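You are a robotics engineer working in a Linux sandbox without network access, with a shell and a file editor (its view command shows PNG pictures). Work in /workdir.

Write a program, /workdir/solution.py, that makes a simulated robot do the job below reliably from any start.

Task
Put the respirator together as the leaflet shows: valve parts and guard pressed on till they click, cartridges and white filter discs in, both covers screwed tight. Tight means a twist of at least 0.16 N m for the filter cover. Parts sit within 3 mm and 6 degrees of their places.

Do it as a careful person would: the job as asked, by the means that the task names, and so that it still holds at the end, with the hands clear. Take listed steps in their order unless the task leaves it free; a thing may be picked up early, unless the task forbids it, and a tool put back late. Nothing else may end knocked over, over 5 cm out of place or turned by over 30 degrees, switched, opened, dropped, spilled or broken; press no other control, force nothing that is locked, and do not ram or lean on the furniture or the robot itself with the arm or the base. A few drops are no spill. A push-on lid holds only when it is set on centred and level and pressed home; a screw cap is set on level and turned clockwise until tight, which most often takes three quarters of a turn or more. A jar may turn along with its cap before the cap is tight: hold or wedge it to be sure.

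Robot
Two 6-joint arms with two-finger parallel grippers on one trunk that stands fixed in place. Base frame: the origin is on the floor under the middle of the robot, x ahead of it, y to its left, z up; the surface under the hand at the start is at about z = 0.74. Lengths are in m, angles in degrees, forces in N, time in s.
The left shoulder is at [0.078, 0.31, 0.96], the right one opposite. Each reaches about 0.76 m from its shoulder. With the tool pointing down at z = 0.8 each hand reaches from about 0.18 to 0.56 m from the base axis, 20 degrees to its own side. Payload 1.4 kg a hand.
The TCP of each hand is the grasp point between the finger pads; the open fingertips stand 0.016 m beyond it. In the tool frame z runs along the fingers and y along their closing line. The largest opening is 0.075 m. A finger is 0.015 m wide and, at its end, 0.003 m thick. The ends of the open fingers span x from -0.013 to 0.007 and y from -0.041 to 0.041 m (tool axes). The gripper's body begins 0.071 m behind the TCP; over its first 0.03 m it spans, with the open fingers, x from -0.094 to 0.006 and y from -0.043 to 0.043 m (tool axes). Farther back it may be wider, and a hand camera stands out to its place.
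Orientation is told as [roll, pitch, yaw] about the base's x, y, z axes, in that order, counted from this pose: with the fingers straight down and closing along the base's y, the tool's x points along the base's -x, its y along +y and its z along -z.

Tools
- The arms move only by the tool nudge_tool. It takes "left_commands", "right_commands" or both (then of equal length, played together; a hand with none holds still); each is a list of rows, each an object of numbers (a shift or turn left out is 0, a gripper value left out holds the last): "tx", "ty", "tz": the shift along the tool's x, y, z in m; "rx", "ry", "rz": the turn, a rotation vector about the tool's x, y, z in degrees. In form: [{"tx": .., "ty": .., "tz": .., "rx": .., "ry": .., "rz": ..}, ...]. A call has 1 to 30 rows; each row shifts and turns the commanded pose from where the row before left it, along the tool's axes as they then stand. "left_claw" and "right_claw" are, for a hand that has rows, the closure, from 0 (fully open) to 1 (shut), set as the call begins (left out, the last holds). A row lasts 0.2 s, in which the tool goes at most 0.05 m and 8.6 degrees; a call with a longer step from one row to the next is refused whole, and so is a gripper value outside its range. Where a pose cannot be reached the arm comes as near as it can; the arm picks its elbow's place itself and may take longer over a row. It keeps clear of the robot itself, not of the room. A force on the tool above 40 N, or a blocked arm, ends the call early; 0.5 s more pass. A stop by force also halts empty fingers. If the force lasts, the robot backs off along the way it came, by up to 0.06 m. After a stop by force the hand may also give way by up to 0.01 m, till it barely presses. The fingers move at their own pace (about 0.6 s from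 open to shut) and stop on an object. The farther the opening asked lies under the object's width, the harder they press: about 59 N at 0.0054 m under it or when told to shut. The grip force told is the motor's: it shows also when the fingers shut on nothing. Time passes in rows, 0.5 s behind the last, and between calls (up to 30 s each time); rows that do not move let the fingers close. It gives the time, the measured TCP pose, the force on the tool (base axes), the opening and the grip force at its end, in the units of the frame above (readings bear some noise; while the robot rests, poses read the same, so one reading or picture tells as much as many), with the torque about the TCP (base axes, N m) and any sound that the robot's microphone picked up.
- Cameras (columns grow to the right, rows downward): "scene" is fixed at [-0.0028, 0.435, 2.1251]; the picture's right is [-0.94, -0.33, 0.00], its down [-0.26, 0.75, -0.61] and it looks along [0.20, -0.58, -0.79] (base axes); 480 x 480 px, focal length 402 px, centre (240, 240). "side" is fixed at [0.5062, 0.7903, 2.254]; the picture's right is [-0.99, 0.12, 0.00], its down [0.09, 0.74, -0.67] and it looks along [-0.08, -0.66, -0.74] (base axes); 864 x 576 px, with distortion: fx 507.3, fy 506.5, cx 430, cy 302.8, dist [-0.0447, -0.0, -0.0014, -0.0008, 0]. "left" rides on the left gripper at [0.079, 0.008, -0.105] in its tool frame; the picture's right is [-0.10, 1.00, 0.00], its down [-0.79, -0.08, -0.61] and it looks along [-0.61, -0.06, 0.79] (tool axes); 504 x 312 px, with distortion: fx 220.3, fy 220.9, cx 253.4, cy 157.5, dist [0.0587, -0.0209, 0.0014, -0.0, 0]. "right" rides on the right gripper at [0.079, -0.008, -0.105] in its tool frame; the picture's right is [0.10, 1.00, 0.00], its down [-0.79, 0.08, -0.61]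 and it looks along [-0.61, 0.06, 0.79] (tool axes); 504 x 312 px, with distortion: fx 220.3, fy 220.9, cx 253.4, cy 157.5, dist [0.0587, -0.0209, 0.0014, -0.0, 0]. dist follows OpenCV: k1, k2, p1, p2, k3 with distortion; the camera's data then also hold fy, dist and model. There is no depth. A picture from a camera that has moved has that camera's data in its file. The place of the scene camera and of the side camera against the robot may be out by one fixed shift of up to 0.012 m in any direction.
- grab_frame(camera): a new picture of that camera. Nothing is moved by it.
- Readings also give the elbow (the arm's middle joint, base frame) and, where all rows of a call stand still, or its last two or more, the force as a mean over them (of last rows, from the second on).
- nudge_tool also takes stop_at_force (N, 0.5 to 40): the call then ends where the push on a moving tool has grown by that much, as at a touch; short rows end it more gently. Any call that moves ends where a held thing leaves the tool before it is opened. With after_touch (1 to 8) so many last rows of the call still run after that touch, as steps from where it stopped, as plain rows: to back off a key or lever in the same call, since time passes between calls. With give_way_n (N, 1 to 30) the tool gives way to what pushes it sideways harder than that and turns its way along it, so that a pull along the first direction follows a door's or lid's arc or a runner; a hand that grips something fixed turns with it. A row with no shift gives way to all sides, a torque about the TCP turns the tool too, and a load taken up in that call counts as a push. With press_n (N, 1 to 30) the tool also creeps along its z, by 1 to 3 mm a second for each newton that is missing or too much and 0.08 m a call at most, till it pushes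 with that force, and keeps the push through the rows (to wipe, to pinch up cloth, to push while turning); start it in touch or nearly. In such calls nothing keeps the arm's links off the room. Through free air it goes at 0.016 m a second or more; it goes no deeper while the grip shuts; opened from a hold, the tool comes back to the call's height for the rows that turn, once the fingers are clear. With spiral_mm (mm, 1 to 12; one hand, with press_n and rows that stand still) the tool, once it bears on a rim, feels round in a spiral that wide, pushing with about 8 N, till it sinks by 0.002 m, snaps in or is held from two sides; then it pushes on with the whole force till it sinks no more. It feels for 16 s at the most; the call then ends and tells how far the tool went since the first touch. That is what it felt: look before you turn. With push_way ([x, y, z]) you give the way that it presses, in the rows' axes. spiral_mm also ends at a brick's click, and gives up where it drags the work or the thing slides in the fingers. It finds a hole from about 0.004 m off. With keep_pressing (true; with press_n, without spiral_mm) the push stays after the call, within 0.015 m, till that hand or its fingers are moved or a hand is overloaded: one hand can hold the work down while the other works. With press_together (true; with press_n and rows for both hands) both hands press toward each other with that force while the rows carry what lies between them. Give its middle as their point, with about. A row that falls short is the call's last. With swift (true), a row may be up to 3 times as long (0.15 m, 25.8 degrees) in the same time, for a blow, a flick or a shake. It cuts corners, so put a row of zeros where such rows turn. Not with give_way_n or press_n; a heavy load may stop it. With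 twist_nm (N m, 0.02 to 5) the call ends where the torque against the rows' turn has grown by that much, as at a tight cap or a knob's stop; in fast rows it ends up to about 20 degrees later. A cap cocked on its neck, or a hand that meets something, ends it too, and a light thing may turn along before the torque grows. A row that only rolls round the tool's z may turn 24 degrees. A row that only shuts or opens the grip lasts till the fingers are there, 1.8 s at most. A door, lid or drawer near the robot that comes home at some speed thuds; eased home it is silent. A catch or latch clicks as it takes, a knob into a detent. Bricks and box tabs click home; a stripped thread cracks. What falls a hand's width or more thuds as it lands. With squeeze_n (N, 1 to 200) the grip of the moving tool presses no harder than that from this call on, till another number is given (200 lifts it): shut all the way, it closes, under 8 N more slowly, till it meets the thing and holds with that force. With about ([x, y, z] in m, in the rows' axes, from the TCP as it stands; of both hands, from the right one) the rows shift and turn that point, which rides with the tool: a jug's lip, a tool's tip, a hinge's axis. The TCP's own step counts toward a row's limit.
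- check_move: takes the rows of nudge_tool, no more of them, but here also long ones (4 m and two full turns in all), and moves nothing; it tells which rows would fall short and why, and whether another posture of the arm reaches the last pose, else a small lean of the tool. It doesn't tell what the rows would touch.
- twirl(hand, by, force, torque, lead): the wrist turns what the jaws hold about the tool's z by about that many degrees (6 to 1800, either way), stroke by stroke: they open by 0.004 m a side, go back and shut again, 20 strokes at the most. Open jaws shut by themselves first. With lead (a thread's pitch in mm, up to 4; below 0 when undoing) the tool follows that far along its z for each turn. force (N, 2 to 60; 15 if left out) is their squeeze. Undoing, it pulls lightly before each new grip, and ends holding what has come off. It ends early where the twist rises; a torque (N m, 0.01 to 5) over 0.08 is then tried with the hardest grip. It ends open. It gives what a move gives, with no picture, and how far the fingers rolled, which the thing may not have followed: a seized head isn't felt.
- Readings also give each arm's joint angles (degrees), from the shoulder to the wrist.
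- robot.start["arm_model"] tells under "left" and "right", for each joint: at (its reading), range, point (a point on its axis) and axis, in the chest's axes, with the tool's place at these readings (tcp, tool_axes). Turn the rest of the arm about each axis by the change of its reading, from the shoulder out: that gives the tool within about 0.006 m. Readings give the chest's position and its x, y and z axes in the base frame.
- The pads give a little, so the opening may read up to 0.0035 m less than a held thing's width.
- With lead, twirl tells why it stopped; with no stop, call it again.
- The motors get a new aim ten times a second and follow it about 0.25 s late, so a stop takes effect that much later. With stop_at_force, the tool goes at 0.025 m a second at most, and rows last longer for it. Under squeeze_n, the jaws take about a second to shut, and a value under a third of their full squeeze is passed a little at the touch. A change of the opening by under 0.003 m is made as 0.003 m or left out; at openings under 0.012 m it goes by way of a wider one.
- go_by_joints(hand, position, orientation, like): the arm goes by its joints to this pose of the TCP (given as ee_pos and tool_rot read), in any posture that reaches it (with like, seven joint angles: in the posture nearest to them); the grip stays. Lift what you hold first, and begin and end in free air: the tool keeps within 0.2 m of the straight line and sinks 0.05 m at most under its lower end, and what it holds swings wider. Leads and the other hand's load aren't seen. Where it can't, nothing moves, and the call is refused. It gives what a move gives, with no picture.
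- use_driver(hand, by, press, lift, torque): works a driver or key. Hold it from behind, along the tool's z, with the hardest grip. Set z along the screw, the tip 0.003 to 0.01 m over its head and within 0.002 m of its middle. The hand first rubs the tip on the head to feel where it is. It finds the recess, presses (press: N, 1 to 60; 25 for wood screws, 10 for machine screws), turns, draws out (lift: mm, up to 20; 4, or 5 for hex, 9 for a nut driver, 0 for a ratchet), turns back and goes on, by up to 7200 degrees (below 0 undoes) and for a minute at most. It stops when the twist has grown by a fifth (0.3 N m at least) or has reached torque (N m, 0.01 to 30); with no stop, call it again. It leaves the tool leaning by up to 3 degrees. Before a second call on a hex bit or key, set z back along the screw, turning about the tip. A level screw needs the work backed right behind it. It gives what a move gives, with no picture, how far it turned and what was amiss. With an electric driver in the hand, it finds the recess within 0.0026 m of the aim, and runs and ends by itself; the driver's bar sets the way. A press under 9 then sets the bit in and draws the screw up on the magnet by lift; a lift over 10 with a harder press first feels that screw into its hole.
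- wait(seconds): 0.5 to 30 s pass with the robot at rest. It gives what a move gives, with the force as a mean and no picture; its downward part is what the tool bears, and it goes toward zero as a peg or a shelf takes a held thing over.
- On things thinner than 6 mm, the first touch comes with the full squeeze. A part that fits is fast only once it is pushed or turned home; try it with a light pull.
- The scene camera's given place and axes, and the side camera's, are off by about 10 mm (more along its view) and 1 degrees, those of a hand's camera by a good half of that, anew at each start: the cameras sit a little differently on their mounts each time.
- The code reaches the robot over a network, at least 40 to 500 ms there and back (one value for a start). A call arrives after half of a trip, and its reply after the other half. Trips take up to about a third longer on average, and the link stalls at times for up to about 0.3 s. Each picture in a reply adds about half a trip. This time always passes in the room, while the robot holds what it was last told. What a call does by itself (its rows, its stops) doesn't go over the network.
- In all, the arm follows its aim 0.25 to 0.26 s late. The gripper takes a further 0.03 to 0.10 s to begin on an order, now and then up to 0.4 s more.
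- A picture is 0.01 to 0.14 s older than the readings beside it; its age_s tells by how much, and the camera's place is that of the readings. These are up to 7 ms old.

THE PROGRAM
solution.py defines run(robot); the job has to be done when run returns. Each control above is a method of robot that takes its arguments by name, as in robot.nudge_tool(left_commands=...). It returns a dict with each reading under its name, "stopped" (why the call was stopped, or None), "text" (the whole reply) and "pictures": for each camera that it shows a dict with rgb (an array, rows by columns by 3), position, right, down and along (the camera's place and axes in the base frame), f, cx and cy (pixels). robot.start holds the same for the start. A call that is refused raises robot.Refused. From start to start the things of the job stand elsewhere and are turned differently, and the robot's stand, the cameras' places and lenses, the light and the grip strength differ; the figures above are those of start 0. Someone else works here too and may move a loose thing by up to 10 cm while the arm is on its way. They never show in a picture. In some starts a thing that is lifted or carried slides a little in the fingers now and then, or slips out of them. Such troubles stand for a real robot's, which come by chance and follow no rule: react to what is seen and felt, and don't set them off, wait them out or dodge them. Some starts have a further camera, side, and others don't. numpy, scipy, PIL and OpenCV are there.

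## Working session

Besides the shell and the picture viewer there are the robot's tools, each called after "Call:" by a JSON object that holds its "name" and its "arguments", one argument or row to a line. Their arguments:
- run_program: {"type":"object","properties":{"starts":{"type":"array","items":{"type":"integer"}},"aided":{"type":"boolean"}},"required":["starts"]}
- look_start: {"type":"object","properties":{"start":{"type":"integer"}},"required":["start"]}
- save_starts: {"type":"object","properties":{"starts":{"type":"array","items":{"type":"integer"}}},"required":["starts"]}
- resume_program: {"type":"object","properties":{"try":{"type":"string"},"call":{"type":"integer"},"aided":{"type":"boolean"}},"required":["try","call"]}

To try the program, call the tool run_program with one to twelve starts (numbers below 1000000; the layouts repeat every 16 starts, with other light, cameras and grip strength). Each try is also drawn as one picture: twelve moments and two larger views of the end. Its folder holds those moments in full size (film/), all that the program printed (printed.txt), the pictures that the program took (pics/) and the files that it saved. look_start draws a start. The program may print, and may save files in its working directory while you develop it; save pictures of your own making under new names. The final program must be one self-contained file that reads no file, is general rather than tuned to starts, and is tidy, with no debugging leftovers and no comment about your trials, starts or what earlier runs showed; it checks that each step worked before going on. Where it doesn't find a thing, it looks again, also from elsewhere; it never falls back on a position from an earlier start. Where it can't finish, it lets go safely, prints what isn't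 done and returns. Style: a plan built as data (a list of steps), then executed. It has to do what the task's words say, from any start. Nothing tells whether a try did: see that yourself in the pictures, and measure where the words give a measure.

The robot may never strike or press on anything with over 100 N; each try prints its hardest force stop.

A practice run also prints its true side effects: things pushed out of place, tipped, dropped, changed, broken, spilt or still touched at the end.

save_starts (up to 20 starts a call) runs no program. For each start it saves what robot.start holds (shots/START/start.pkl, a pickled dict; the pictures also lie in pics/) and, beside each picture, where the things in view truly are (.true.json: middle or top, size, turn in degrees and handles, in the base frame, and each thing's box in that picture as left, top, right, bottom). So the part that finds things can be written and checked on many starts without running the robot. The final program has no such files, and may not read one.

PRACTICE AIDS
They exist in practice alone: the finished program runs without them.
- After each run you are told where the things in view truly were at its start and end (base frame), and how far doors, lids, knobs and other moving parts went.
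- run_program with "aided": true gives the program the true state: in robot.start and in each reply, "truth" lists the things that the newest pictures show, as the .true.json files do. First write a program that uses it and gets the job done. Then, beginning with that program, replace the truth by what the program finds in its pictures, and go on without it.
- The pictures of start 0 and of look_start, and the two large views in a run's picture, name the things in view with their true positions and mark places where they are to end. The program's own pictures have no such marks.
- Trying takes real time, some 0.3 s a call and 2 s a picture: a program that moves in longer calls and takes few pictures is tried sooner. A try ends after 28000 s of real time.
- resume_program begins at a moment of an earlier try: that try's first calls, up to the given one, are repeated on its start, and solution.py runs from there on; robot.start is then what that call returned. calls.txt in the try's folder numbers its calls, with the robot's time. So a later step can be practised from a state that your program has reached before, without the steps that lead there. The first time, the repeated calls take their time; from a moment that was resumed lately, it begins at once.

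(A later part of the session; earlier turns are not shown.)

Call:
{"name": "run_program", "arguments": {
  "starts": [53,64,65,66,67,68,70,72,73,74],
  "aided": true
}}

```text
start 53: the program ran to its end; ended at 2019 s after 1675 calls; force stops 0; side effects: none; picture: runs/049_start53/film.png
truly, at the start (base frame, m): respirator facepiece middle [0.469, -0.1, 0.787], turned -90.0 degrees; filter cartridge middle [0.512, 0.045, 0.761], turned -99.0 degrees; white filter disc middle [0.37, 0.165, 0.758], turned -90.0 degrees; filter cartridge middle [0.404, -0.454, 0.757], turned -39.0 degrees; white filter disc middle [0.37, -0.365, 0.758], turned -90.0 degrees; valve seat middle [0.352, -0.013, 0.76], turned -100.0 degrees; orange valve disc middle [0.338, -0.093, 0.754], turned -126.0 degrees; valve guard middle [0.305, -0.168, 0.765], turned -12.0 degrees; blue valve disc middle [0.291, 0.141, 0.754], turned 29.0 degrees; filter cover middle [0.484, 0.217, 0.765], turned -124.0 degrees; blue valve disc middle [0.577, -0.139, 0.752], turned 113.0 degrees; filter cover middle [0.538, -0.343, 0.765], turned -90.0 degrees; respirator board middle [0.42, -0.1, 0.748], turned -90.0 degrees
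truly, at the end (base frame, m): respirator facepiece middle [0.4, 0.046, 0.787], turned -110.0 degrees; filter cartridge middle [0.425, 0.088, 0.827], turned -121.0 degrees; white filter disc middle [0.426, 0.088, 0.843], turned -83.0 degrees; filter cartridge middle [0.393, -0.003, 0.827], turned 7.0 degrees; white filter disc middle [0.395, -0.001, 0.843], turned -56.0 degrees; valve seat middle [0.351, 0.064, 0.811], turned -135.0 degrees; orange valve disc middle [0.351, 0.064, 0.821], turned -143.0 degrees; valve guard middle [0.351, 0.064, 0.815], turned -41.0 degrees; blue valve disc middle [0.425, 0.088, 0.808], turned 30.0 degrees; filter cover middle [0.425, 0.088, 0.834], turned -163.0 degrees; blue valve disc middle [0.393, -0.002, 0.808], turned 129.0 degrees; filter cover middle [0.393, -0.002, 0.834], turned -63.0 degrees; respirator board middle [0.42, -0.1, 0.748], turned -90.0 degrees
lay a white disc on the other cartridge: the white filter disc lies 3.8 mm off the middle
The respirator is put together.

start 64: the program ran to its end; ended at 3599 s after 2350 calls; force stops 0; side effects: none; picture: runs/049_start64/film.png
truly, at the start (base frame, m): respirator facepiece middle [0.518, -0.086, 0.787], turned -74.0 degrees; filter cartridge middle [0.483, 0.104, 0.761], turned 92.0 degrees; white filter disc middle [0.404, 0.205, 0.758], turned -86.0 degrees; filter cartridge middle [0.478, -0.238, 0.761], turned 108.0 degrees; white filter disc middle [0.439, -0.324, 0.758], turned -86.0 degrees; valve seat middle [0.37, -0.017, 0.76], turned -7.0 degrees; orange valve disc middle [0.396, -0.067, 0.754], turned 139.0 degrees; valve guard middle [0.37, -0.134, 0.765], turned -101.0 degrees; blue valve disc middle [0.551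, 0.184, 0.754], turned 152.0 degrees; filter cover middle [0.531, 0.277, 0.765], turned 25.0 degrees; blue valve disc middle [0.34, -0.271, 0.754], turned 131.0 degrees; filter cover middle [0.595, -0.289, 0.765], turned -137.0 degrees; respirator board middle [0.471, -0.056, 0.748], turned -86.0 degrees
truly, at the end (base frame, m): respirator facepiece middle [0.391, -0.071, 0.787], turned 98.0 degrees; filter cartridge middle [0.387, -0.12, 0.827], turned -115.0 degrees; white filter disc middle [0.387, -0.12, 0.843], turned 58.0 degrees; filter cartridge middle [0.374, -0.025, 0.827], turned -59.0 degrees; white filter disc middle [0.373, -0.025, 0.843], turned 119.0 degrees; valve seat middle [0.442, -0.064, 0.811], turned 149.0 degrees; orange valve disc middle [0.442, -0.064, 0.821], turned -36.0 degrees; valve guard middle [0.442, -0.064, 0.815], turned 71.0 degrees; blue valve disc middle [0.387, -0.12, 0.808], turned -68.0 degrees; filter cover middle [0.387, -0.12, 0.834], turned -140.0 degrees; blue valve disc middle [0.374, -0.025, 0.808], turned -36.0 degrees; filter cover middle [0.374, -0.025, 0.834], turned 62.0 degrees
press the orange disc onto the seat's pin: the orange valve disc has moved
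screw the other cover tight: the fork has lost the cover
see that the white discs are still centred: the facepiece had to be moved for the hands to get at the cover
see that the white discs are still centred: the white filter disc lies 2.8 mm off the middle
The respirator is put together.

start 65: the program ran to its end; ended at 2538 s after 2173 calls; force stops 0; side effects: none; picture: runs/049_start65/film.png
truly, at the start (base frame, m): respirator facepiece middle [0.472, -0.148, 0.787], turned -88.0 degrees; filter cartridge middle [0.262, -0.056, 0.759], turned 175.0 degrees; white filter disc middle [0.364, 0.114, 0.758], turned -88.0 degrees; filter cartridge middle [0.265, -0.252, 0.759], turned 141.0 degrees; white filter disc middle [0.383, -0.416, 0.758], turned -88.0 degrees; valve seat middle [0.337, -0.051, 0.76], turned -16.0 degrees; orange valve disc middle [0.323, -0.153, 0.754], turned -88.0 degrees; valve guard middle [0.346, -0.217, 0.765], turned 89.0 degrees; blue valve disc middle [0.574, -0.023, 0.752], turned 136.0 degrees; filter cover middle [0.5, 0.193, 0.763], turned 21.0 degrees; blue valve disc middle [0.277, -0.356, 0.753], turned -142.0 degrees; filter cover middle [0.592, -0.428, 0.763], turned -96.0 degrees; respirator board middle [0.423, -0.15, 0.748], turned -88.0 degrees; respirator leaflet middle [0.707, -0.15, 0.873], turned -90.0 degrees
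truly, at the end (base frame, m): respirator facepiece middle [0.409, 0.001, 0.787], turned -116.0 degrees; filter cartridge middle [0.439, 0.039, 0.827], turned -154.0 degrees; white filter disc middle [0.44, 0.039, 0.843], turned -109.0 degrees; filter cartridge middle [0.396, -0.047, 0.827], turned 65.0 degrees; white filter disc middle [0.397, -0.047, 0.843], turned -62.0 degrees; valve seat middle [0.362, 0.023, 0.811], turned -63.0 degrees; orange valve disc middle [0.362, 0.023, 0.821], turned -151.0 degrees; valve guard middle [0.362, 0.023, 0.815], turned 68.0 degrees; filter cover middle [0.439, 0.039, 0.834], turned -29.0 degrees; blue valve disc middle [0.397, -0.047, 0.808], turned -48.0 degrees; filter cover middle [0.397, -0.047, 0.834], turned 132.0 degrees; respirator board middle [0.423, -0.149, 0.748], turned -88.0 degrees
press the orange disc onto the seat's pin: the orange valve disc has moved
press the orange disc onto the seat's pin: the orange valve disc does not go into its place
lay a white disc on the other cartridge: the white filter disc lies 1.6 mm off the middle
lay a white disc on the other cartridge: the white filter disc lies 2.4 mm off the middle
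set the other cover on: the right arm stopped: stopped in row 8 (right hand): the held thing left the tool; the commanded pose is now the measured one
set the other cover on: the filter cover has slipped out
The respirator is put together.

start 66: the program ran to its end; ended at 1982 s after 1667 calls; force stops 0; side effects: none; picture: runs/049_start66/film.png
truly, at the start (base frame, m): respirator facepiece middle [0.519, -0.15, 0.787], turned -90.0 degrees; filter cartridge middle [0.3, 0.007, 0.758], turned 91.0 degrees; white filter disc middle [0.42, 0.115, 0.758], turned -90.0 degrees; filter cartridge middle [0.469, -0.299, 0.761], turned -60.0 degrees; white filter disc middle [0.42, -0.415, 0.758], turned -90.0 degrees; valve seat middle [0.412, -0.051, 0.759], turned -65.0 degrees; orange valve disc middle [0.382, -0.128, 0.754], turned -32.0 degrees; valve guard middle [0.397, -0.208, 0.765], turned 14.0 degrees; blue valve disc middle [0.308, -0.132, 0.75], turned 64.0 degrees; filter cover middle [0.573, 0.13, 0.765], turned 98.0 degrees; blue valve disc middle [0.62, -0.38, 0.754], turned -85.0 degrees; filter cover middle [0.334, -0.298, 0.765], turned 157.0 degrees; respirator board middle [0.47, -0.15, 0.748], turned -90.0 degrees
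truly, at the end (base frame, m): respirator facepiece middle [0.441, -0.026, 0.787], turned 64.0 degrees; filter cartridge middle [0.452, 0.023, 0.827], turned 90.0 degrees; white filter disc middle [0.453, 0.023, 0.843], turned 147.0 degrees; filter cartridge middle [0.41, -0.064, 0.827], turned -50.0 degrees; white filter disc middle [0.412, -0.064, 0.843], turned -24.0 degrees; valve seat middle [0.487, -0.048, 0.811], turned 74.0 degrees; orange valve disc middle [0.487, -0.048, 0.821], turned 115.0 degrees; valve guard middle [0.487, -0.048, 0.815], turned 174.0 degrees; blue valve disc middle [0.452, 0.022, 0.808], turned 71.0 degrees; filter cover middle [0.452, 0.022, 0.834], turned 56.0 degrees; blue valve disc middle [0.411, -0.064, 0.808], turned -67.0 degrees; filter cover middle [0.411, -0.064, 0.834], turned 165.0 degrees; respirator board middle [0.47, -0.15, 0.748], turned -90.0 degrees
lay a white disc on one cartridge: the fingers do not get round the white filter disc
The respirator is put together.

start 67: the program ran to its end; ended at 1989 s after 1504 calls; force stops 0; side effects: none; picture: runs/049_start67/film.png
truly, at the start (base frame, m): respirator facepiece middle [0.469, 0.009, 0.787], turned -88.0 degrees; filter cartridge middle [0.579, 0.31, 0.758], turned 158.0 degrees; white filter disc middle [0.363, 0.271, 0.758], turned -88.0 degrees; filter cartridge middle [0.556, -0.144, 0.761], turned 72.0 degrees; white filter disc middle [0.378, -0.259, 0.758], turned -88.0 degrees; valve seat middle [0.341, 0.052, 0.759], turned -92.0 degrees; orange valve disc middle [0.32, 0.004, 0.754], turned -88.0 degrees; valve guard middle [0.358, -0.068, 0.765], turned 113.0 degrees; blue valve disc middle [0.278, 0.198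, 0.754], turned -135.0 degrees; filter cover middle [0.341, 0.361, 0.761], turned -94.0 degrees; blue valve disc middle [0.509, -0.261, 0.754], turned -31.0 degrees; filter cover middle [0.258, -0.084, 0.762], turned 79.0 degrees; respirator board middle [0.42, 0.007, 0.748], turned -88.0 degrees
truly, at the end (base frame, m): respirator facepiece middle [0.394, -0.007, 0.787], turned -117.0 degrees; filter cartridge middle [0.425, 0.031, 0.827], turned 92.0 degrees; white filter disc middle [0.425, 0.03, 0.843], turned -148.0 degrees; filter cartridge middle [0.38, -0.055, 0.827], turned 62.0 degrees; white filter disc middle [0.38, -0.054, 0.843], turned -58.0 degrees; valve seat middle [0.348, 0.017, 0.811], turned -119.0 degrees; orange valve disc middle [0.348, 0.017, 0.821], turned -105.0 degrees; valve guard middle [0.348, 0.017, 0.815], turned 97.0 degrees; blue valve disc middle [0.381, -0.054, 0.808], turned 166.0 degrees; filter cover middle [0.425, 0.031, 0.834], turned -170.0 degrees; blue valve disc middle [0.425, 0.031, 0.808], turned -17.0 degrees; filter cover middle [0.381, -0.054, 0.834], turned 9.0 degrees
lay a white disc on one cartridge: the right arm stopped: stopped in row 3 (right hand): the held thing left the tool; the commanded pose is now the measured one
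The respirator is put together.

start 68: the program ran to its end; ended at 2466 s after 1779 calls; force stops 0; side effects: none; picture: runs/049_start68/film.png
truly, at the start (base frame, m): respirator facepiece middle [0.522, 0.011, 0.787], turned -90.0 degrees; filter cartridge middle [0.532, 0.142, 0.761], turned 20.0 degrees; white filter disc middle [0.424, 0.276, 0.758], turned -90.0 degrees; filter cartridge middle [0.303, -0.173, 0.758], turned -52.0 degrees; white filter disc middle [0.423, -0.254, 0.758], turned -90.0 degrees; valve seat middle [0.379, 0.086, 0.761], turned -90.0 degrees; orange valve disc middle [0.374, 0.034, 0.754], turned -114.0 degrees; valve guard middle [0.402, -0.052, 0.765], turned -147.0 degrees; blue valve disc middle [0.43, 0.129, 0.754], turned 93.0 degrees; filter cover middle [0.551, 0.318, 0.765], turned 161.0 degrees; blue valve disc middle [0.33, -0.265, 0.754], turned -170.0 degrees; filter cover middle [0.532, -0.132, 0.765], turned 65.0 degrees; respirator board middle [0.474, 0.011, 0.748], turned -90.0 degrees
truly, at the end (base frame, m): respirator facepiece middle [0.402, -0.011, 0.787], turned -113.0 degrees; filter cartridge middle [0.393, -0.059, 0.827], turned -30.0 degrees; white filter disc middle [0.43, 0.029, 0.843], turned -145.0 degrees; filter cartridge middle [0.43, 0.03, 0.827], turned -49.0 degrees; white filter disc middle [0.392, -0.06, 0.843], turned -90.0 degrees; valve seat middle [0.354, 0.009, 0.811], turned -114.0 degrees; orange valve disc middle [0.354, 0.009, 0.821], turned -148.0 degrees; valve guard middle [0.354, 0.009, 0.815], turned -159.0 degrees; blue valve disc middle [0.393, -0.059, 0.808], turned 67.0 degrees; filter cover middle [0.43, 0.029, 0.834], turned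 100.0 degrees; blue valve disc middle [0.43, 0.029, 0.808], turned -153.0 degrees; filter cover middle [0.393, -0.059, 0.834], turned 59.0 degrees
press the orange disc onto the seat's pin: the orange valve disc has moved
lay a white disc on one cartridge: the white filter disc lies 2.9 mm off the middle
lay a white disc on the other cartridge: the white filter disc lies 3.0 mm off the middle
lay a white disc on the other cartridge: the white filter disc lies 3.0 mm off the middle
The respirator is put together.

start 70: the program ran to its end; ended at 1934 s after 1614 calls; force stops 0; side effects: none; picture: runs/049_start70/film.png
truly, at the start (base frame, m): respirator facepiece middle [0.471, 0.035, 0.787], turned -177.0 degrees; filter cartridge middle [0.296, 0.385, 0.759], turned 176.0 degrees; white filter disc middle [0.368, 0.311, 0.758], turned -91.0 degrees; filter cartridge middle [0.49, -0.09, 0.761], turned -90.0 degrees; white filter disc middle [0.362, -0.219, 0.758], turned -91.0 degrees; valve seat middle [0.309, 0.068, 0.759], turned 170.0 degrees; orange valve disc middle [0.381, 0.144, 0.754], turned 175.0 degrees; valve guard middle [0.319, -0.028, 0.765], turned -91.0 degrees; blue valve disc middle [0.268, 0.221, 0.754], turned 87.0 degrees; filter cover middle [0.503, 0.345, 0.765], turned -19.0 degrees; blue valve disc middle [0.509, 0.154, 0.754], turned 132.0 degrees; filter cover middle [0.521, -0.218, 0.765], turned 83.0 degrees; respirator board middle [0.415, 0.046, 0.748], turned -91.0 degrees
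truly, at the end (base frame, m): respirator facepiece middle [0.389, 0.022, 0.787], turned -141.0 degrees; filter cartridge middle [0.433, 0.044, 0.827], turned 85.0 degrees; white filter disc middle [0.433, 0.044, 0.843], turned -164.0 degrees; white filter disc middle [0.358, -0.018, 0.843], turned -104.0 degrees; valve seat middle [0.356, 0.062, 0.811], turned -139.0 degrees; orange valve disc middle [0.356, 0.062, 0.821], turned -150.0 degrees; valve guard middle [0.356, 0.062, 0.815], turned -31.0 degrees; blue valve disc middle [0.359, -0.017, 0.808], turned 22.0 degrees; filter cover middle [0.433, 0.044, 0.834], turned -97.0 degrees; blue valve disc middle [0.433, 0.044, 0.808], turned 80.0 degrees; filter cover middle [0.359, -0.017, 0.834], turned 76.0 degrees
put the other cartridge in: the cartridge has moved
The respirator is put together.

start 72: the program ran to its end; ended at 2506 s after 2018 calls; force stops 0; side effects: none; picture: runs/049_start72/film.png
truly, at the start (base frame, m): respirator facepiece middle [0.443, -0.118, 0.787], turned -178.0 degrees; filter cartridge middle [0.52, 0.127, 0.761], turned -48.0 degrees; white filter disc middle [0.37, 0.165, 0.758], turned -90.0 degrees; filter cartridge middle [0.277, -0.37, 0.761], turned 174.0 degrees; white filter disc middle [0.37, -0.365, 0.758], turned -90.0 degrees; valve seat middle [0.325, -0.025, 0.761], turned -90.0 degrees; orange valve disc middle [0.32, -0.1, 0.754], turned -90.0 degrees; valve guard middle [0.325, -0.175, 0.765], turned -90.0 degrees; blue valve disc middle [0.299, -0.243, 0.754], turned 105.0 degrees; filter cover middle [0.534, 0.25, 0.762], turned 47.0 degrees; blue valve disc middle [0.577, -0.078, 0.752], turned 105.0 degrees; filter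 cover middle [0.566, -0.422, 0.762], turned 96.0 degrees; respirator board middle [0.42, -0.1, 0.748], turned -90.0 degrees; respirator leaflet middle [0.713, -0.103, 0.873], turned -88.0 degrees
truly, at the end (base frame, m): respirator facepiece middle [0.436, -0.005, 0.787], turned 74.0 degrees; filter cartridge middle [0.439, 0.043, 0.827], turned -97.0 degrees; white filter disc middle [0.44, 0.042, 0.843], turned -144.0 degrees; filter cartridge middle [0.413, -0.048, 0.827], turned -157.0 degrees; white filter disc middle [0.413, -0.049, 0.843], turned -71.0 degrees; valve seat middle [0.486, -0.019, 0.811], turned 146.0 degrees; orange valve disc middle [0.486, -0.019, 0.821], turned 165.0 degrees; valve guard middle [0.486, -0.019, 0.815], turned 158.0 degrees; blue valve disc middle [0.413, -0.049, 0.808], turned 46.0 degrees; filter cover middle [0.439, 0.044, 0.834], turned -13.0 degrees; blue valve disc middle [0.439, 0.044, 0.808], turned 149.0 degrees; filter cover middle [0.413, -0.049, 0.834], turned -116.0 degrees; respirator board middle [0.42, -0.1, 0.748], turned -90.0 degrees
press the orange disc onto the seat's pin: the orange valve disc has moved
lay a white disc on the other cartridge: the white filter disc lies 2.3 mm off the middle
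see that the white discs have stayed centred: the white filter disc lies 2.3 mm off the middle
The respirator is put together.

start 73: the program ran to its end; ended at 5148 s after 3649 calls; force stops 0; side effects: none; picture: runs/049_start73/film.png
truly, at the start (base frame, m): respirator facepiece middle [0.431, -0.092, 0.787], turned -89.0 degrees; filter cartridge middle [0.504, 0.068, 0.761], turned 151.0 degrees; white filter disc middle [0.328, 0.171, 0.758], turned -89.0 degrees; filter cartridge middle [0.244, -0.281, 0.761], turned 140.0 degrees; white filter disc middle [0.338, -0.359, 0.758], turned -89.0 degrees; valve seat middle [0.299, -0.048, 0.759], turned 4.0 degrees; orange valve disc middle [0.283, -0.095, 0.754], turned -89.0 degrees; valve guard middle [0.289, -0.169, 0.765], turned -89.0 degrees; blue valve disc middle [0.391, 0.027, 0.754], turned 73.0 degrees; filter cover middle [0.316, 0.31, 0.757], turned -143.0 degrees; blue valve disc middle [0.195, -0.2, 0.746], turned 128.0 degrees; filter cover middle [0.293, -0.473, 0.757], turned 118.0 degrees; respirator board middle [0.383, -0.093, 0.748], turned -89.0 degrees; respirator leaflet middle [0.657, -0.117, 0.873], turned -89.0 degrees
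truly, at the end (base frame, m): respirator facepiece middle [0.415, 0.02, 0.787], turned 54.0 degrees; filter cartridge middle [0.379, -0.012, 0.827], turned -107.0 degrees; white filter disc middle [0.38, -0.012, 0.843], turned 22.0 degrees; filter cartridge middle [0.435, 0.065, 0.827], turned -31.0 degrees; white filter disc middle [0.435, 0.064, 0.843], turned 75.0 degrees; valve seat middle [0.457, -0.011, 0.811], turned 132.0 degrees; orange valve disc middle [0.457, -0.011, 0.821], turned 32.0 degrees; valve guard middle [0.457, -0.011, 0.815], turned 37.0 degrees; filter cover middle [0.378, -0.013, 0.834], turned 83.0 degrees; blue valve disc middle [0.435, 0.065, 0.808], turned -70.0 degrees; filter cover middle [0.435, 0.065, 0.834], turned 130.0 degrees; respirator board middle [0.383, -0.092, 0.748], turned -89.0 degrees
press a blue disc onto the pin in the other cup: the blue valve disc does not go into its place
put one cartridge in: the right arm stopped: right hand out of reach, approached as far as the arm can
see that the white discs lie centred under the covers: the white filter disc lies 3.5 mm off the middle
see that the white discs are still centred: the white filter disc lies 2.7 mm off the middle
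screw the other cover tight: the fork has lost the cover
screw the other cover tight: the filter cover has moved
see that the white discs are still centred: the white filter disc lies 3.1 mm off the middle
The respirator is put together.

start 74: the program ran to its end; ended at 3172 s after 1651 calls; force stops 0; side effects: none; picture: runs/049_start74/film.png
truly, at the start (base frame, m): respirator facepiece middle [0.539, -0.024, 0.787], turned 73.0 degrees; filter cartridge middle [0.635, 0.17, 0.761], turned 109.0 degrees; white filter disc middle [0.444, 0.217, 0.758], turned -88.0 degrees; filter cartridge middle [0.39, -0.19, 0.761], turned 178.0 degrees; white filter disc middle [0.464, -0.313, 0.758], turned -88.0 degrees; valve seat middle [0.406, 0.025, 0.761], turned -88.0 degrees; orange valve disc middle [0.404, -0.05, 0.754], turned -88.0 degrees; valve guard middle [0.412, -0.125, 0.765], turned -88.0 degrees; blue valve disc middle [0.357, 0.106, 0.754], turned -141.0 degrees; filter cover middle [0.578, 0.296, 0.763], turned 49.0 degrees; blue valve disc middle [0.663, -0.335, 0.754], turned 144.0 degrees; filter cover middle [0.551, -0.223, 0.765], turned -108.0 degrees; respirator board middle [0.504, -0.046, 0.748], turned -88.0 degrees
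truly, at the end (base frame, m): respirator facepiece middle [0.421, -0.056, 0.787], turned 103.0 degrees; filter cartridge middle [0.635, 0.17, 0.761], turned 109.0 degrees; white filter disc middle [0.444, 0.217, 0.758], turned -88.0 degrees; filter cartridge middle [0.39, -0.19, 0.761], turned 178.0 degrees; white filter disc middle [0.464, -0.313, 0.758], turned -88.0 degrees; valve seat middle [0.472, -0.045, 0.811], turned 8.0 degrees; orange valve disc middle [0.472, -0.045, 0.821], turned 18.0 degrees; valve guard middle [0.472, -0.045, 0.815], turned 25.0 degrees; blue valve disc middle [0.422, -0.105, 0.808], turned -168.0 degrees; filter cover middle [0.578, 0.296, 0.763], turned 49.0 degrees; blue valve disc middle [0.407, -0.008, 0.813], turned -174.0 degrees; filter cover middle [0.552, -0.222, 0.765], turned -108.0 degrees
press a blue disc onto the pin in the other cup: the right arm stopped: stopped in row 4 (right hand): the held thing left the tool; the commanded pose is now the measured one
press a blue disc onto the pin in the other cup: cannot find the blue valve disc
press a blue disc onto the pin in the other cup: cannot find the blue valve disc
press a blue disc onto the pin in the other cup: cannot find the blue valve disc
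press a blue disc onto the pin in the other cup: cannot find the blue valve disc
press a blue disc onto the pin in the other cup: cannot find the blue valve disc
press a blue disc onto the pin in the other cup: cannot find the blue valve disc
ABORTED
```

```bash
cd /workdir; for s in 53 64 65 66 67 68 70 72 73 74; do echo "== $s"; grep -E '^(>> #[0-9]+ (white|twist)|!!)|heard.*(thud|pop|crack)|REFUSED|END' runs/049_start$s/log.txt | cut -c1-150 | grep -v "cannot find" | head -60; done
```

```text
== 53
>> #869 white first cup bare est(-1.2 0.6) 1.3 true(-1.0 0.7) 1.2 points [4, 70, 81]
>> #943 white second cup bare est(3.4 -1.6) 3.8 true(4.0 -1.3) 4.2 points [70, 40, 65]
!! #943 fit: the white filter disc lies 3.8 mm off the middle
>> #1014 white second cup bare est(0.5 0.7) 0.9 true(1.0 0.7) 1.2 points [81, 44, 68]
>> #1224 white second cup loose est(0.2 0.7) 0.8 true(-0.2 0.9) 0.9 points [48, 48, 50]
>> #1240 white first cup loose est(-1.1 0.9) 1.5 true(-1.2 1.5) 1.9 points [27, 4, 31]
>> #1410 twist {'twist_nm': 0.3} asked -162 got -44 (True, np.True_) fork -8.5
>> #1443 white second cup tight est(0.0 0.0) 0.0 true(0.0 0.7) 0.7 points [0, 0, 0]
>> #1460 white first cup loose est(-0.9 0.7) 1.1 true(-1.3 0.8) 1.5 points [23, 0, 28]
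>> #1620 twist {'twist_nm': 0.3} asked -162 got -45 (True, np.False_) fork -3.2
>> #1622 twist {'twist_nm': 0.5} asked -14 got -3 (True, np.False_) fork -2.8
>> #1655 white second cup tight est(0.0 0.0) 0.0 true(-0.4 -0.2) 0.4 points [0, 0, 0]
>> #1673 white first cup tight est(0.0 0.0) 0.0 true(-2.1 1.1) 2.4 points [0, 0, 0]
END real=2781 calls=1675
== 64
!! #125 take: the orange valve disc has moved
!! #125 fit: the orange valve disc has moved
>> #754 white first cup bare est(0.1 0.8) 0.8 true(0.5 0.5) 0.7 points [3, 25, 81]
>> #826 white second cup bare est(0.5 0.5) 0.7 true(0.2 0.5) 0.5 points [29, 81, 76]
>> #1048 white second cup loose est(0.6 0.4) 0.7 true(0.5 1.6) 1.6 points [46, 52, 49]
>> #1064 white first cup loose est(-0.0 1.0) 1.0 true(0.0 0.4) 0.4 points [37, 49, 51]
>> #1234 twist {'twist_nm': 0.3} asked -162 got -40 (True, np.False_) fork -4.0
>> #1275 twist {'twist_nm': 0.3} asked -162 got -7 (True, np.False_) fork -6.6
>> #1311 twist {'twist_nm': 0.3} asked -162 got -5 (True, np.False_) fork -5.6
>> #1313 twist {'twist_nm': 0.5} asked -14 got -1 (True, np.False_) fork -0.6
>> #1347 white second cup tight est(0.0 0.0) 0.0 true(1.3 -0.1) 1.3 points [0, 0, 0]
>> #1363 white first cup loose est(0.4 0.8) 0.9 true(0.2 0.0) 0.2 points [41, 51, 51]
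>> #1538 twist {'twist_nm': 0.3} asked -162 got -68 (True, np.False_) fork -2.5
!! #1542 stroke: the fork has lost the cover
!! #1542 tighten: the fork has lost the cover
>> #1593 twist {'twist_nm': 0.3} asked -162 got -4 (True, np.False_) fork -2.5
>> #1595 twist {'twist_nm': 0.5} asked -14 got -5 (True, np.False_) fork -1.6
>> #1628 white second cup tight est(2.7 -1.1) 2.9 true(2.3 -1.2) 2.6 points [4, 0, 0]
!! #1686 take_off: the facepiece had to be moved for the hands to get at the cover
!! #1686 check_whites: the facepiece had to be moved for the hands to get at the cover
>> #1701 white second cup tight est(2.8 -0.2) 2.8 true(3.1 -0.1) 3.1 points [23, 3, 0]
!! #1877 check_whites: the white filter disc lies 2.8 mm off the middle
>> #2003 white second cup bare est(-0.4 0.1) 0.4 true(-1.1 0.4) 1.2 points [25, 34, 77]
>> #2109 white second cup loose est(-0.3 -0.1) 0.3 true(-0.1 0.1) 0.2 points [43, 50, 54]
>> #2125 white first cup tight est(0.0 0.0) 0.0 true(-0.0 1.4) 1.4 points [0, 0, 0]
>> #2298 twist {'twist_nm': 0.3} asked -162 got -38 (True, np.False_) fork -3.3
>> #2300 twist {'twist_nm': 0.5} asked -14 got -6 (True, np.False_) fork -6.1
>> #2333 white second cup tight est(0.0 0.0) 0.0 true(0.0 0.5) 0.5 points [0, 0, 0]
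>> #2349 white first cup tight est(0.0 0.0) 0.0 true(0.1 1.1) 1.1 points [0, 0, 0]
END real=4761 calls=2350
== 65
!! #144 take: the orange valve disc has moved
!! #144 fit: the orange valve disc has moved
!! #423 lower_in: the orange valve disc does not go into its place
!! #423 fit: the orange valve disc does not go into its place
>> #1143 white first cup bare est(0.4 0.3) 0.5 true(1.4 -0.0) 1.4 points [3, 34, 81]
>> #1215 white second cup bare est(1.4 0.8) 1.6 true(1.4 1.3) 1.9 points [73, 33, 75]
!! #1215 fit: the white filter disc lies 1.6 mm off the middle
>> #1282 white second cup bare est(1.7 1.8) 2.4 true(1.4 2.3) 2.7 points [74, 31, 77]
!! #1282 fit: the white filter disc lies 2.4 mm off the middle
>> #1348 white second cup bare est(0.9 0.9) 1.3 true(1.4 1.3) 1.9 points [73, 36, 75]
!! #1478 take: the right arm stopped: stopped in row 8 (right hand): the held thing left the tool; the commanded pose is now the measured one
!! #1478 fit: the right arm stopped: stopped in row 8 (right hand): the held thing left the tool; the commanded pose is now the measured one
!! #1481 put_down: the filter cover has slipped out
!! #1481 fit: the filter cover has slipped out
>> #1659 white second cup loose est(0.4 0.9) 1.0 true(0.2 0.5) 0.6 points [42, 41, 51]
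>> #1675 white first cup loose est(0.2 0.2) 0.3 true(0.2 -0.1) 0.2 points [43, 40, 43]
>> #1851 twist {'twist_nm': 0.3} asked -162 got -45 (True, np.True_) fork -10.6
>> #1886 white second cup tight est(0.0 0.0) 0.0 true(-0.2 1.7) 1.7 points [0, 0, 0]
>> #1903 white first cup loose est(0.1 0.2) 0.2 true(-0.1 0.0) 0.1 points [38, 42, 40]
>> #2079 twist {'twist_nm': 0.3} asked -162 got -34 (True, np.False_) fork -0.8
>> #2119 twist {'twist_nm': 0.3} asked -162 got -5 (True, np.False_) fork -5.1
>> #2121 twist {'twist_nm': 0.5} asked -14 got -4 (True, np.False_) fork -3.3
>> #2154 white second cup tight est(0.0 0.0) 0.0 true(0.3 0.9) 0.9 points [0, 0, 0]
>> #2172 white first cup tight est(0.0 0.0) 0.0 true(0.4 -0.0) 0.4 points [0, 0, 0]
END real=3404 calls=2173
== 66
!! #791 take: the fingers do not get round the white filter disc
!! #791 fit: the fingers do not get round the white filter disc
>> #891 white second cup bare est(0.9 -0.5) 1.0 true(0.8 -1.1) 1.4 points [30, 81, 81]
>> #975 white first cup bare est(0.9 -0.3) 0.9 true(1.8 -0.4) 1.9 points [81, 79, 81]
>> #1192 white first cup loose est(1.5 -0.3) 1.5 true(0.7 0.4) 0.8 points [46, 49, 48]
>> #1208 white second cup loose est(1.4 0.0) 1.4 true(0.6 -0.9) 1.1 points [42, 48, 54]
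>> #1399 twist {'twist_nm': 0.3} asked -162 got -38 (True, np.False_) fork -1.3
>> #1401 twist {'twist_nm': 0.5} asked -14 got -10 (False, np.True_) fork -8.0
>> #1434 white first cup tight est(2.0 -0.9) 2.2 true(1.2 -0.4) 1.2 points [6, 0, 0]
>> #1451 white second cup loose est(1.3 -0.4) 1.3 true(0.6 -1.0) 1.2 points [41, 49, 55]
>> #1615 twist {'twist_nm': 0.3} asked -162 got -55 (True, np.True_) fork -8.8
>> #1648 white first cup tight est(1.2 -0.1) 1.2 true(1.3 0.4) 1.4 points [12, 2, 0]
>> #1666 white second cup tight est(0.7 -1.0) 1.2 true(1.1 -0.9) 1.4 points [0, 0, 2]
END real=2806 calls=1667
== 67
!! #705 take: the right arm stopped: stopped in row 3 (right hand): the held thing left the tool; the commanded pose is now the measured one
!! #705 fit: the right arm stopped: stopped in row 3 (right hand): the held thing left the tool; the commanded pose is now the measured one
>> #781 white second cup bare est(0.5 1.0) 1.1 true(0.2 0.5) 0.6 points [68, 26, 40]
>> #853 white first cup bare est(0.8 -0.8) 1.1 true(1.2 -1.2) 1.6 points [9, 48, 81]
>> #1064 white second cup loose est(0.1 0.9) 0.9 true(0.2 0.5) 0.6 points [41, 42, 45]
>> #1080 white first cup loose est(0.2 0.0) 0.2 true(0.2 -1.1) 1.2 points [44, 52, 54]
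>> #1248 twist {'twist_nm': 0.3} asked -162 got -38 (True, np.False_) fork -1.9
>> #1250 twist {'twist_nm': 0.5} asked -14 got -11 (False, np.True_) fork -8.5
>> #1283 white second cup tight est(0.0 0.0) 0.0 true(1.5 1.0) 1.8 points [0, 0, 0]
>> #1300 white first cup loose est(0.2 -0.1) 0.2 true(0.8 0.7) 1.1 points [46, 54, 53]
>> #1451 twist {'twist_nm': 0.3} asked -162 got -53 (True, np.False_) fork -2.4
>> #1453 twist {'twist_nm': 0.5} asked -14 got -8 (True, np.True_) fork -8.7
>> #1485 white second cup tight est(0.0 0.0) 0.0 true(1.0 0.5) 1.1 points [0, 0, 0]
>> #1503 white first cup tight est(0.0 0.0) 0.0 true(0.2 -1.4) 1.5 points [0, 0, 0]
END real=2718 calls=1504
== 68
!! #131 take: the orange valve disc has moved
!! #131 fit: the orange valve disc has moved
>> #753 white first cup bare est(-2.3 1.8) 2.9 true(-2.0 1.7) 2.6 points [65, 80, 81]
!! #753 fit: the white filter disc lies 2.9 mm off the middle
>> #837 white first cup bare est(1.2 -1.1) 1.6 true(2.0 -0.3) 2.0 points [64, 78, 81]
>> #932 white second cup bare est(1.9 2.2) 3.0 true(2.0 2.7) 3.4 points [72, 31, 51]
!! #932 fit: the white filter disc lies 3.0 mm off the middle
>> #1046 white second cup bare est(2.2 2.1) 3.0 true(1.8 2.9) 3.4 points [71, 29, 35]
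!! #1046 fit: the white filter disc lies 3.0 mm off the middle
>> #1127 white second cup bare est(0.1 -0.1) 0.1 true(-1.2 -0.2) 1.2 points [69, 29, 48]
>> #1329 white first cup loose est(0.5 -0.4) 0.7 true(0.9 -1.4) 1.7 points [45, 53, 54]
>> #1345 white second cup loose est(-0.2 -0.5) 0.5 true(-0.2 -1.1) 1.2 points [46, 47, 52]
>> #1517 twist {'twist_nm': 0.3} asked -162 got -37 (True, np.False_) fork -4.0
>> #1519 twist {'twist_nm': 0.5} asked -14 got -9 (True, np.True_) fork -10.4
>> #1551 white first cup tight est(-0.5 -1.0) 1.1 true(1.0 -0.1) 1.0 points [1, 0, 0]
>> #1567 white second cup loose est(-0.0 0.4) 0.4 true(-0.0 0.4) 0.4 points [46, 50, 51]
>> #1728 twist {'twist_nm': 0.3} asked -162 got -60 (True, np.True_) fork -7.7
>> #1761 white first cup tight est(0.0 0.0) 0.0 true(1.0 -0.4) 1.1 points [0, 0, 0]
>> #1777 white second cup tight est(0.0 0.0) 0.0 true(0.2 -0.2) 0.3 points [0, 0, 0]
END real=3348 calls=1779
== 70
!! #625 take: the cartridge has moved
!! #625 fit: the cartridge has moved
>> #794 white second cup bare est(-0.2 -0.3) 0.4 true(-1.2 -0.7) 1.4 points [81, 21, 31]
>> #867 white first cup bare est(1.0 -0.3) 1.0 true(1.1 -0.3) 1.1 points [7, 48, 81]
>> #1111 white second cup loose est(-0.5 0.7) 0.9 true(-0.5 0.5) 0.7 points [48, 45, 55]
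>> #1127 white first cup loose est(1.4 0.4) 1.5 true(2.0 0.0) 2.0 points [43, 50, 53]
>> #1306 twist {'twist_nm': 0.3} asked -162 got -31 (True, np.False_) fork -0.6
>> #1343 twist {'twist_nm': 0.3} asked -162 got -5 (True, np.False_) fork -4.0
>> #1345 twist {'twist_nm': 0.5} asked -14 got -5 (True, np.False_) fork -3.0
>> #1378 white second cup loose est(-0.4 0.4) 0.5 true(-0.3 0.5) 0.6 points [49, 49, 56]
>> #1395 white first cup tight est(0.0 0.0) 0.0 true(1.6 0.2) 1.6 points [0, 0, 0]
>> #1559 twist {'twist_nm': 0.3} asked -162 got -55 (True, np.False_) fork -3.3
>> #1561 twist {'twist_nm': 0.5} asked -14 got -11 (False, np.True_) fork -8.7
>> #1594 white second cup tight est(0.0 0.0) 0.0 true(-0.0 0.3) 0.3 points [0, 0, 0]
>> #1612 white first cup tight est(0.0 0.0) 0.0 true(1.3 1.3) 1.8 points [0, 0, 0]
END real=2773 calls=1614
== 72
!! #141 take: the orange valve disc has moved
!! #141 fit: the orange valve disc has moved
>> #849 white second cup bare est(0.1 1.3) 1.3 true(0.2 0.6) 0.6 points [5, 81, 77]
>> #920 white first cup bare est(-1.9 1.2) 2.3 true(-1.9 0.9) 2.1 points [60, 81, 79]
!! #920 fit: the white filter disc lies 2.3 mm off the middle
>> #993 white first cup bare est(-0.7 -0.5) 0.8 true(-0.2 -0.6) 0.6 points [63, 81, 78]
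>> #1208 white first cup loose est(-0.3 -0.6) 0.7 true(-0.6 -0.7) 0.9 points [40, 38, 43]
>> #1224 white second cup loose est(1.4 1.5) 2.0 true(1.5 1.5) 2.1 points [45, 40, 46]
>> #1399 twist {'twist_nm': 0.3} asked -162 got -32 (True, np.False_) fork -0.3
>> #1436 twist {'twist_nm': 0.3} asked -162 got -7 (True, np.True_) fork -8.8
>> #1468 white first cup tight est(0.0 0.0) 0.0 true(-0.6 -1.1) 1.3 points [0, 0, 0]
>> #1485 white second cup loose est(1.5 1.7) 2.3 true(1.8 1.7) 2.5 points [42, 39, 19]
!! #1543 check_whites: the white filter disc lies 2.3 mm off the middle
>> #1668 white second cup bare est(-0.4 0.3) 0.5 true(-1.1 0.5) 1.2 points [8, 68, 75]
>> #1783 white first cup tight est(0.0 0.0) 0.0 true(-1.8 -0.6) 1.9 points [0, 0, 0]
>> #1800 white second cup loose est(-0.3 0.3) 0.4 true(-0.7 0.8) 1.1 points [48, 44, 48]
>> #1963 twist {'twist_nm': 0.3} asked -162 got -39 (True, np.False_) fork -4.6
>> #1965 twist {'twist_nm': 0.5} asked -14 got -6 (True, np.False_) fork -4.0
>> #1999 white first cup tight est(0.0 0.0) 0.0 true(-1.7 -1.2) 2.1 points [0, 0, 0]
>> #2017 white second cup tight est(0.0 0.0) 0.0 true(-0.6 -0.3) 0.7 points [0, 0, 0]
END real=3343 calls=2018
== 73
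!! #746 lower_in: the blue valve disc does not go into its place
!! #746 fit: the blue valve disc does not go into its place
!! #939 take: the right arm stopped: right hand out of reach, approached as far as the arm can
!! #939 fit: the right arm stopped: right hand out of reach, approached as far as the arm can
>> #1173 white first cup bare est(-0.6 1.1) 1.3 true(0.0 0.4) 0.4 points [9, 42, 81]
>> #1254 white second cup bare est(0.7 1.2) 1.4 true(0.5 1.6) 1.6 points [16, 80, 81]
>> #1443 white second cup loose est(-0.5 1.7) 1.8 true(-0.5 1.8) 1.9 points [41, 53, 42]
>> #1459 white first cup loose est(-2.6 2.5) 3.5 true(-2.7 2.1) 3.4 points [38, 29, 34]
!! #1511 check_whites: the white filter disc lies 3.5 mm off the middle
>> #1640 white first cup bare est(-0.6 0.7) 0.9 true(-1.0 0.6) 1.2 points [38, 46, 81]
>> #1744 white second cup loose est(-0.6 1.8) 1.8 true(-0.5 1.9) 2.0 points [41, 47, 44]
>> #1760 white first cup loose est(-0.9 0.9) 1.3 true(-1.2 1.5) 1.9 points [42, 47, 47]
>> #1947 twist {'twist_nm': 0.3} asked -162 got -47 (True, np.True_) fork -16.0
>> #1980 white second cup tight est(0.0 2.4) 2.4 true(-0.7 1.2) 1.3 points [0, 0, 7]
>> #1996 white first cup loose est(-0.7 1.4) 1.5 true(-0.5 1.2) 1.3 points [43, 48, 45]
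>> #2157 twist {'twist_nm': 0.3} asked -162 got -34 (True, np.False_) fork -3.8
>> #2159 twist {'twist_nm': 0.5} asked -14 got -9 (True, np.True_) fork -8.1
>> #2191 white second cup tight est(0.2 2.7) 2.7 true(-0.0 2.7) 2.7 points [0, 0, 7]
!! #2376 check_whites: the white filter disc lies 2.7 mm off the middle
>> #2503 white second cup bare est(1.0 -0.4) 1.1 true(0.7 0.4) 0.9 points [15, 81, 80]
>> #2614 white second cup loose est(0.9 0.2) 1.0 true(0.4 0.6) 0.7 points [46, 51, 49]
>> #2630 white first cup tight est(-0.5 2.3) 2.3 true(-0.4 2.1) 2.2 points [0, 0, 9]
>> #2810 twist {'twist_nm': 0.3} asked -162 got -39 (True, np.False_) fork -2.4
>> #2846 twist {'twist_nm': 0.3} asked -162 got -7 (True, np.False_) fork -5.8
!! #2887 stroke: the fork has lost the cover
!! #2887 tighten: the fork has lost the cover
!! #2897 tighten: the filter cover has moved
>> #2958 twist {'twist_nm': 0.3} asked -162 got -5 (True, np.False_) fork -3.7
>> #2960 twist {'twist_nm': 0.5} asked -14 got -4 (True, np.False_) fork -2.2
>> #2993 white second cup tight est(0.0 0.0) 0.0 true(2.1 -0.7) 2.2 points [0, 0, 0]
>> #3009 white first cup tight est(-0.4 3.0) 3.1 true(-0.0 3.9) 3.9 points [7, 33, 13]
!! #3182 check_whites: the white filter disc lies 3.1 mm off the middle
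>> #3302 white first cup bare est(-0.7 -0.7) 1.0 true(0.4 0.6) 0.8 points [81, 80, 81]
>> #3408 white second cup tight est(0.0 0.0) 0.0 true(1.3 -0.4) 1.4 points [0, 0, 0]
>> #3424 white first cup loose est(-0.1 -0.4) 0.4 true(-0.3 -0.6) 0.7 points [44, 47, 49]
>> #3596 twist {'twist_nm': 0.3} asked -162 got -47 (True, np.True_) fork -14.8
>> #3630 white second cup tight est(0.0 0.0) 0.0 true(1.5 -0.8) 1.7 points [0, 0, 0]
>> #3647 white first cup tight est(0.0 0.0) 0.0 true(-0.6 -0.6) 0.9 points [0, 0, 0]
END real=6573 calls=3649
== 74
!! #617 lower_in: the right arm stopped: stopped in row 4 (right hand): the held thing left the tool; the commanded pose is now the measured one
!! #617 fit: the right arm stopped: stopped in row 4 (right hand): the held thing left the tool; the commanded pose is now the measured one
!! ABORTED
END real=2813 calls=1651
```

```bash
cd /workdir; cat dev/lg.sh; dev/lg.sh 049_start74 520 640 200 | grep -v "^     " | head -70
```

```text
#!/bin/bash
# lg.sh run from to : log lines between call numbers
awk -v a=$2 -v b=$3 '{ if (match($0,/#[0-9]+/)) n=substr($0,RSTART+1,RLENGTH-1)+0; if (n>=a && n<=b) print }' /workdir/runs/$1/log.txt | sed -E 's/face\([^|]*err\([^)]*\) (t[0-9]+ y-?[0-9]+)/f \1/; s/lower_in/li/; s/^ +/ /' | cut -c1-${4:-170}
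#521 take_aim:1606 r f t0 y103 s87 | blue on(-0.1 0.0 67.4) t2.1 true(0.0 -0.3 66.0) t4 s100 F(1 1 -1) w12.4
 line_up (-1.1 0.1 -5.8) -> (-1.3 0.1 -5.9) 6
#529 take_aim:1606 r f t0 y103 s91 | blue on(0.0 -0.1 67.5) t2.1 true(0.0 -0.3 66.0) t4 s100 F(-1 -0 -0) w12.4
 line_up (-1.2 0.0 -5.9) -> (-2.9 -0.0 -6.4) 6
#537 take_aim:1606 r f t0 y103 s90 | blue on(0.5 -1.7 68.0) t2.8 true(0.6 -2.4 67.0) t5 s100 F(-0 0 -0) w12.4
 line_up (-3.0 -0.0 -6.4) -> (-2.1 -0.0 -5.8) 6
#545 take_aim:1606 r f t0 y103 s90 | blue on(0.3 -1.0 67.8) t2.8 true(-0.2 -1.2 67.0) t5 s100 F(-0 -0 -0) w12.4
 sink (-1.2 0.0 -9.2) -> (2.1 -0.1 -1.6) 4
#551 li:1761 r f t0 y103 s90 | blue on(-0.7 2.3 60.5) t1.8 true(-0.5 1.9 59.0) t4 s100 F(-3 -2 1) w12.4
 trim (2.3 0.0 -6.5) -> (1.0 -0.1 -1.9) 4
#557 descend:1726 r f t0 y102 s91 | blue on(-0.3 1.1 56.4) t1.7 true(0.1 -0.1 55.0) t0 s-,- F(-5 -2 4) w12.4
 #558 li F(0.5 0.3 2.6) Tz -0.04 moved(-0.1 -0.1 0.4) yaw 0
 #559 li F(-0.2 -0.3 5.6) Tz 0.00 moved(-0.3 -0.1 -0.5) yaw -0
#561 li:1771 r f t0 y102 s90 | blue on(-0.2 1.1 56.4) t1.6 true(0.1 -0.1 55.0) t0 s-,- F(-0 -0 4) w12.4
>> #561 press_home  t=637 real=926
 #562 press_home F(-0.9 -0.3 3.8) Tz -0.01 moved(0.0 0.0 0.0) yaw 0 w12.2 g20
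 #563 press_home F(-1.5 -1.5 7.1) Tz -0.03 moved(-0.6 0.7 -0.7) yaw 0 w12.2 g19
 #564 press_home F(0.6 -1.2 12.6) Tz -0.04 moved(-0.8 0.7 -1.1) yaw 0 w12.2 g20
 #565 press_home F(-1.2 -2.9 15.5) Tz -0.02 moved(-0.8 0.5 -1.0) yaw 0 w12.2 g19
 #566 press_home F(0.5 -2.8 20.3) Tz -0.07 moved(-0.6 0.4 -1.9) yaw 0 w12.2 g19
 #567 press_home F(-0.2 -3.5 22.7) Tz -0.07 moved(-1.8 -0.3 -1.5) yaw 0 w12.2 g20
 #568 press_home F(0.4 -3.7 25.4) Tz -0.08 moved(-2.7 -0.5 -3.5) yaw 0 w12.2 g20
 #569 press_home F(-0.3 -4.5 26.2) Tz -0.05 moved(-1.0 0.1 -2.6) yaw 0 w12.2 g20
 #570 nudge_tool {'heard': 'snap'}
 #570 press_home F(1.2 -4.7 28.8) Tz -0.09 moved(-0.6 -0.1 -1.3) yaw 0 w12.2 g20
 #571 press_home F(-2.5 -1.7 -1.5) Tz 0.05 moved(7.7 1.2 12.3) yaw -0 w12.2 g19
 #572 relax F(-3.2 -1.1 0.1) Tz 0.00 moved(0.4 -0.5 -0.1) yaw -0
#575 leave_on:1901 r f t0 y103 s90 | blue on(0.3 0.1 54.4) t2.4 true(0.0 -0.3 54.0) t0 s100 F(-0 -1 -0) w23.2
#578 leave_on:1903 r f t0 y103 s87 | blue on(0.4 -0.3 54.2) t1.0 true(0.0 -0.3 54.0) t0 s100 F(-0 -0 -2) w23.2
>> #578 fit press a blue disc onto the pin in the other cup t=664 real=980
>> #580 take right blue lean 22 turn 0 cost 7.2 t=667 real=982
#583 take:1639 r blue(640 -355 753) t1 err(-23 -21 -1) t0 s-,- F(-9 1 -2) w27.1
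#586 take:1642 r blue(641 -355 753) t1 err(-22 -21 -1) t0 s76 F(-8 0 0) w27.1
#589 take:1642 r blue(641 -356 753) t1 err(-22 -22 -1) t0 s79 F(6 -1 0) w27.1
 trim (3.8 -0.6 5.6) -> (0.6 0.0 1.8) 2
#593 take_aim:1606 r blue(641 -356 753) t1 err(-22 -22 -1) t0 s87 F(5 -0 -1) w27.1
 line_up (1.4 -0.1 -4.3) -> (-2.0 -0.1 -5.6) 1
#596 take_aim:1606 r blue(641 -356 753) t1 err(-22 -22 -1) t0 s72 F(-7 0 -1) w27.1
 sink (-2.0 -0.2 -6.9) -> (-0.0 -0.1 -0.5) 2
 trim (0.1 -0.1 -7.5) -> (-0.0 0.1 0.1) 6
#606 come_round:1622 r blue(641 -356 753) t1 err(-22 -22 -1) t0 s F(-4 0 -0) w27.1
 #607 come_round F(1.0 -0.1 -0.1) Tz -0.01 moved(1.7 0.3 0.9) yaw 0 w12.4 g7
#609 take:1647 r blue(641 -356 753) t1 err(-22 -22 -1) t0 s F(1 -0 -0) w12.4
#612 take:1649 r blue(645 -356 820) t1 err(-15 -22 1) t1 s92 F(-6 0 -1) w12.4
>> #612 li first cup in hand(4.5 -0.5 18.8)(-25 -1 -52) t=702 real=1015
#616 li:1739 r f t0 y103 s83 | blue on(-2.0 -0.3 143.1) t1.1 true(0.6 -4.1 141.0) t1 s94 F(2 2 0) w12.4
 #617 nudge_tool {'stopped': 'stopped in row 4 (right hand): the held thing left the tool; the commanded pose is now the measured one', 'stopped in row 4 (right hand)': 'the held thing left the tool; 
!! #617 li: the right arm stopped: stopped in row 4 (right hand): the held thing left the tool; the commanded pose is now the measured one
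!! #617 fit: the right arm stopped: stopped in row 4 (right hand): the held thing left the tool; the commanded pose is now the measured one
>> #617 recover  t=714 real=1027
>> #619 fit press a blue disc onto the pin in the other cup t=718 real=1030
#622 search r fa114/0 co92/0 co99/0 ca30/0 ca60/0 wh79/0 wh8/0 bl0/0
#625 search r fa115/0 co92/0 co99/0 ca30/0 ca61/0 wh79/0 wh8/0 bl0/0
#628 search r fa116/0 co93/0 co100/0 ca31/0 ca61/0 wh80/0 wh9/0 bl0/0
#632 search l fa117/0 co94/0 co101/0 ca32/0 ca62/0 wh81/0 wh10/0 bl0/0
#636 search r fa118/0 co95/0 co101/0 ca33/0 ca62/0 wh82/0 wh11/0 bl0/0
#640 search l fa119/0 co95/0 co102/0 ca34/0 ca62/0 wh83/0 wh12/0 bl0/0
```

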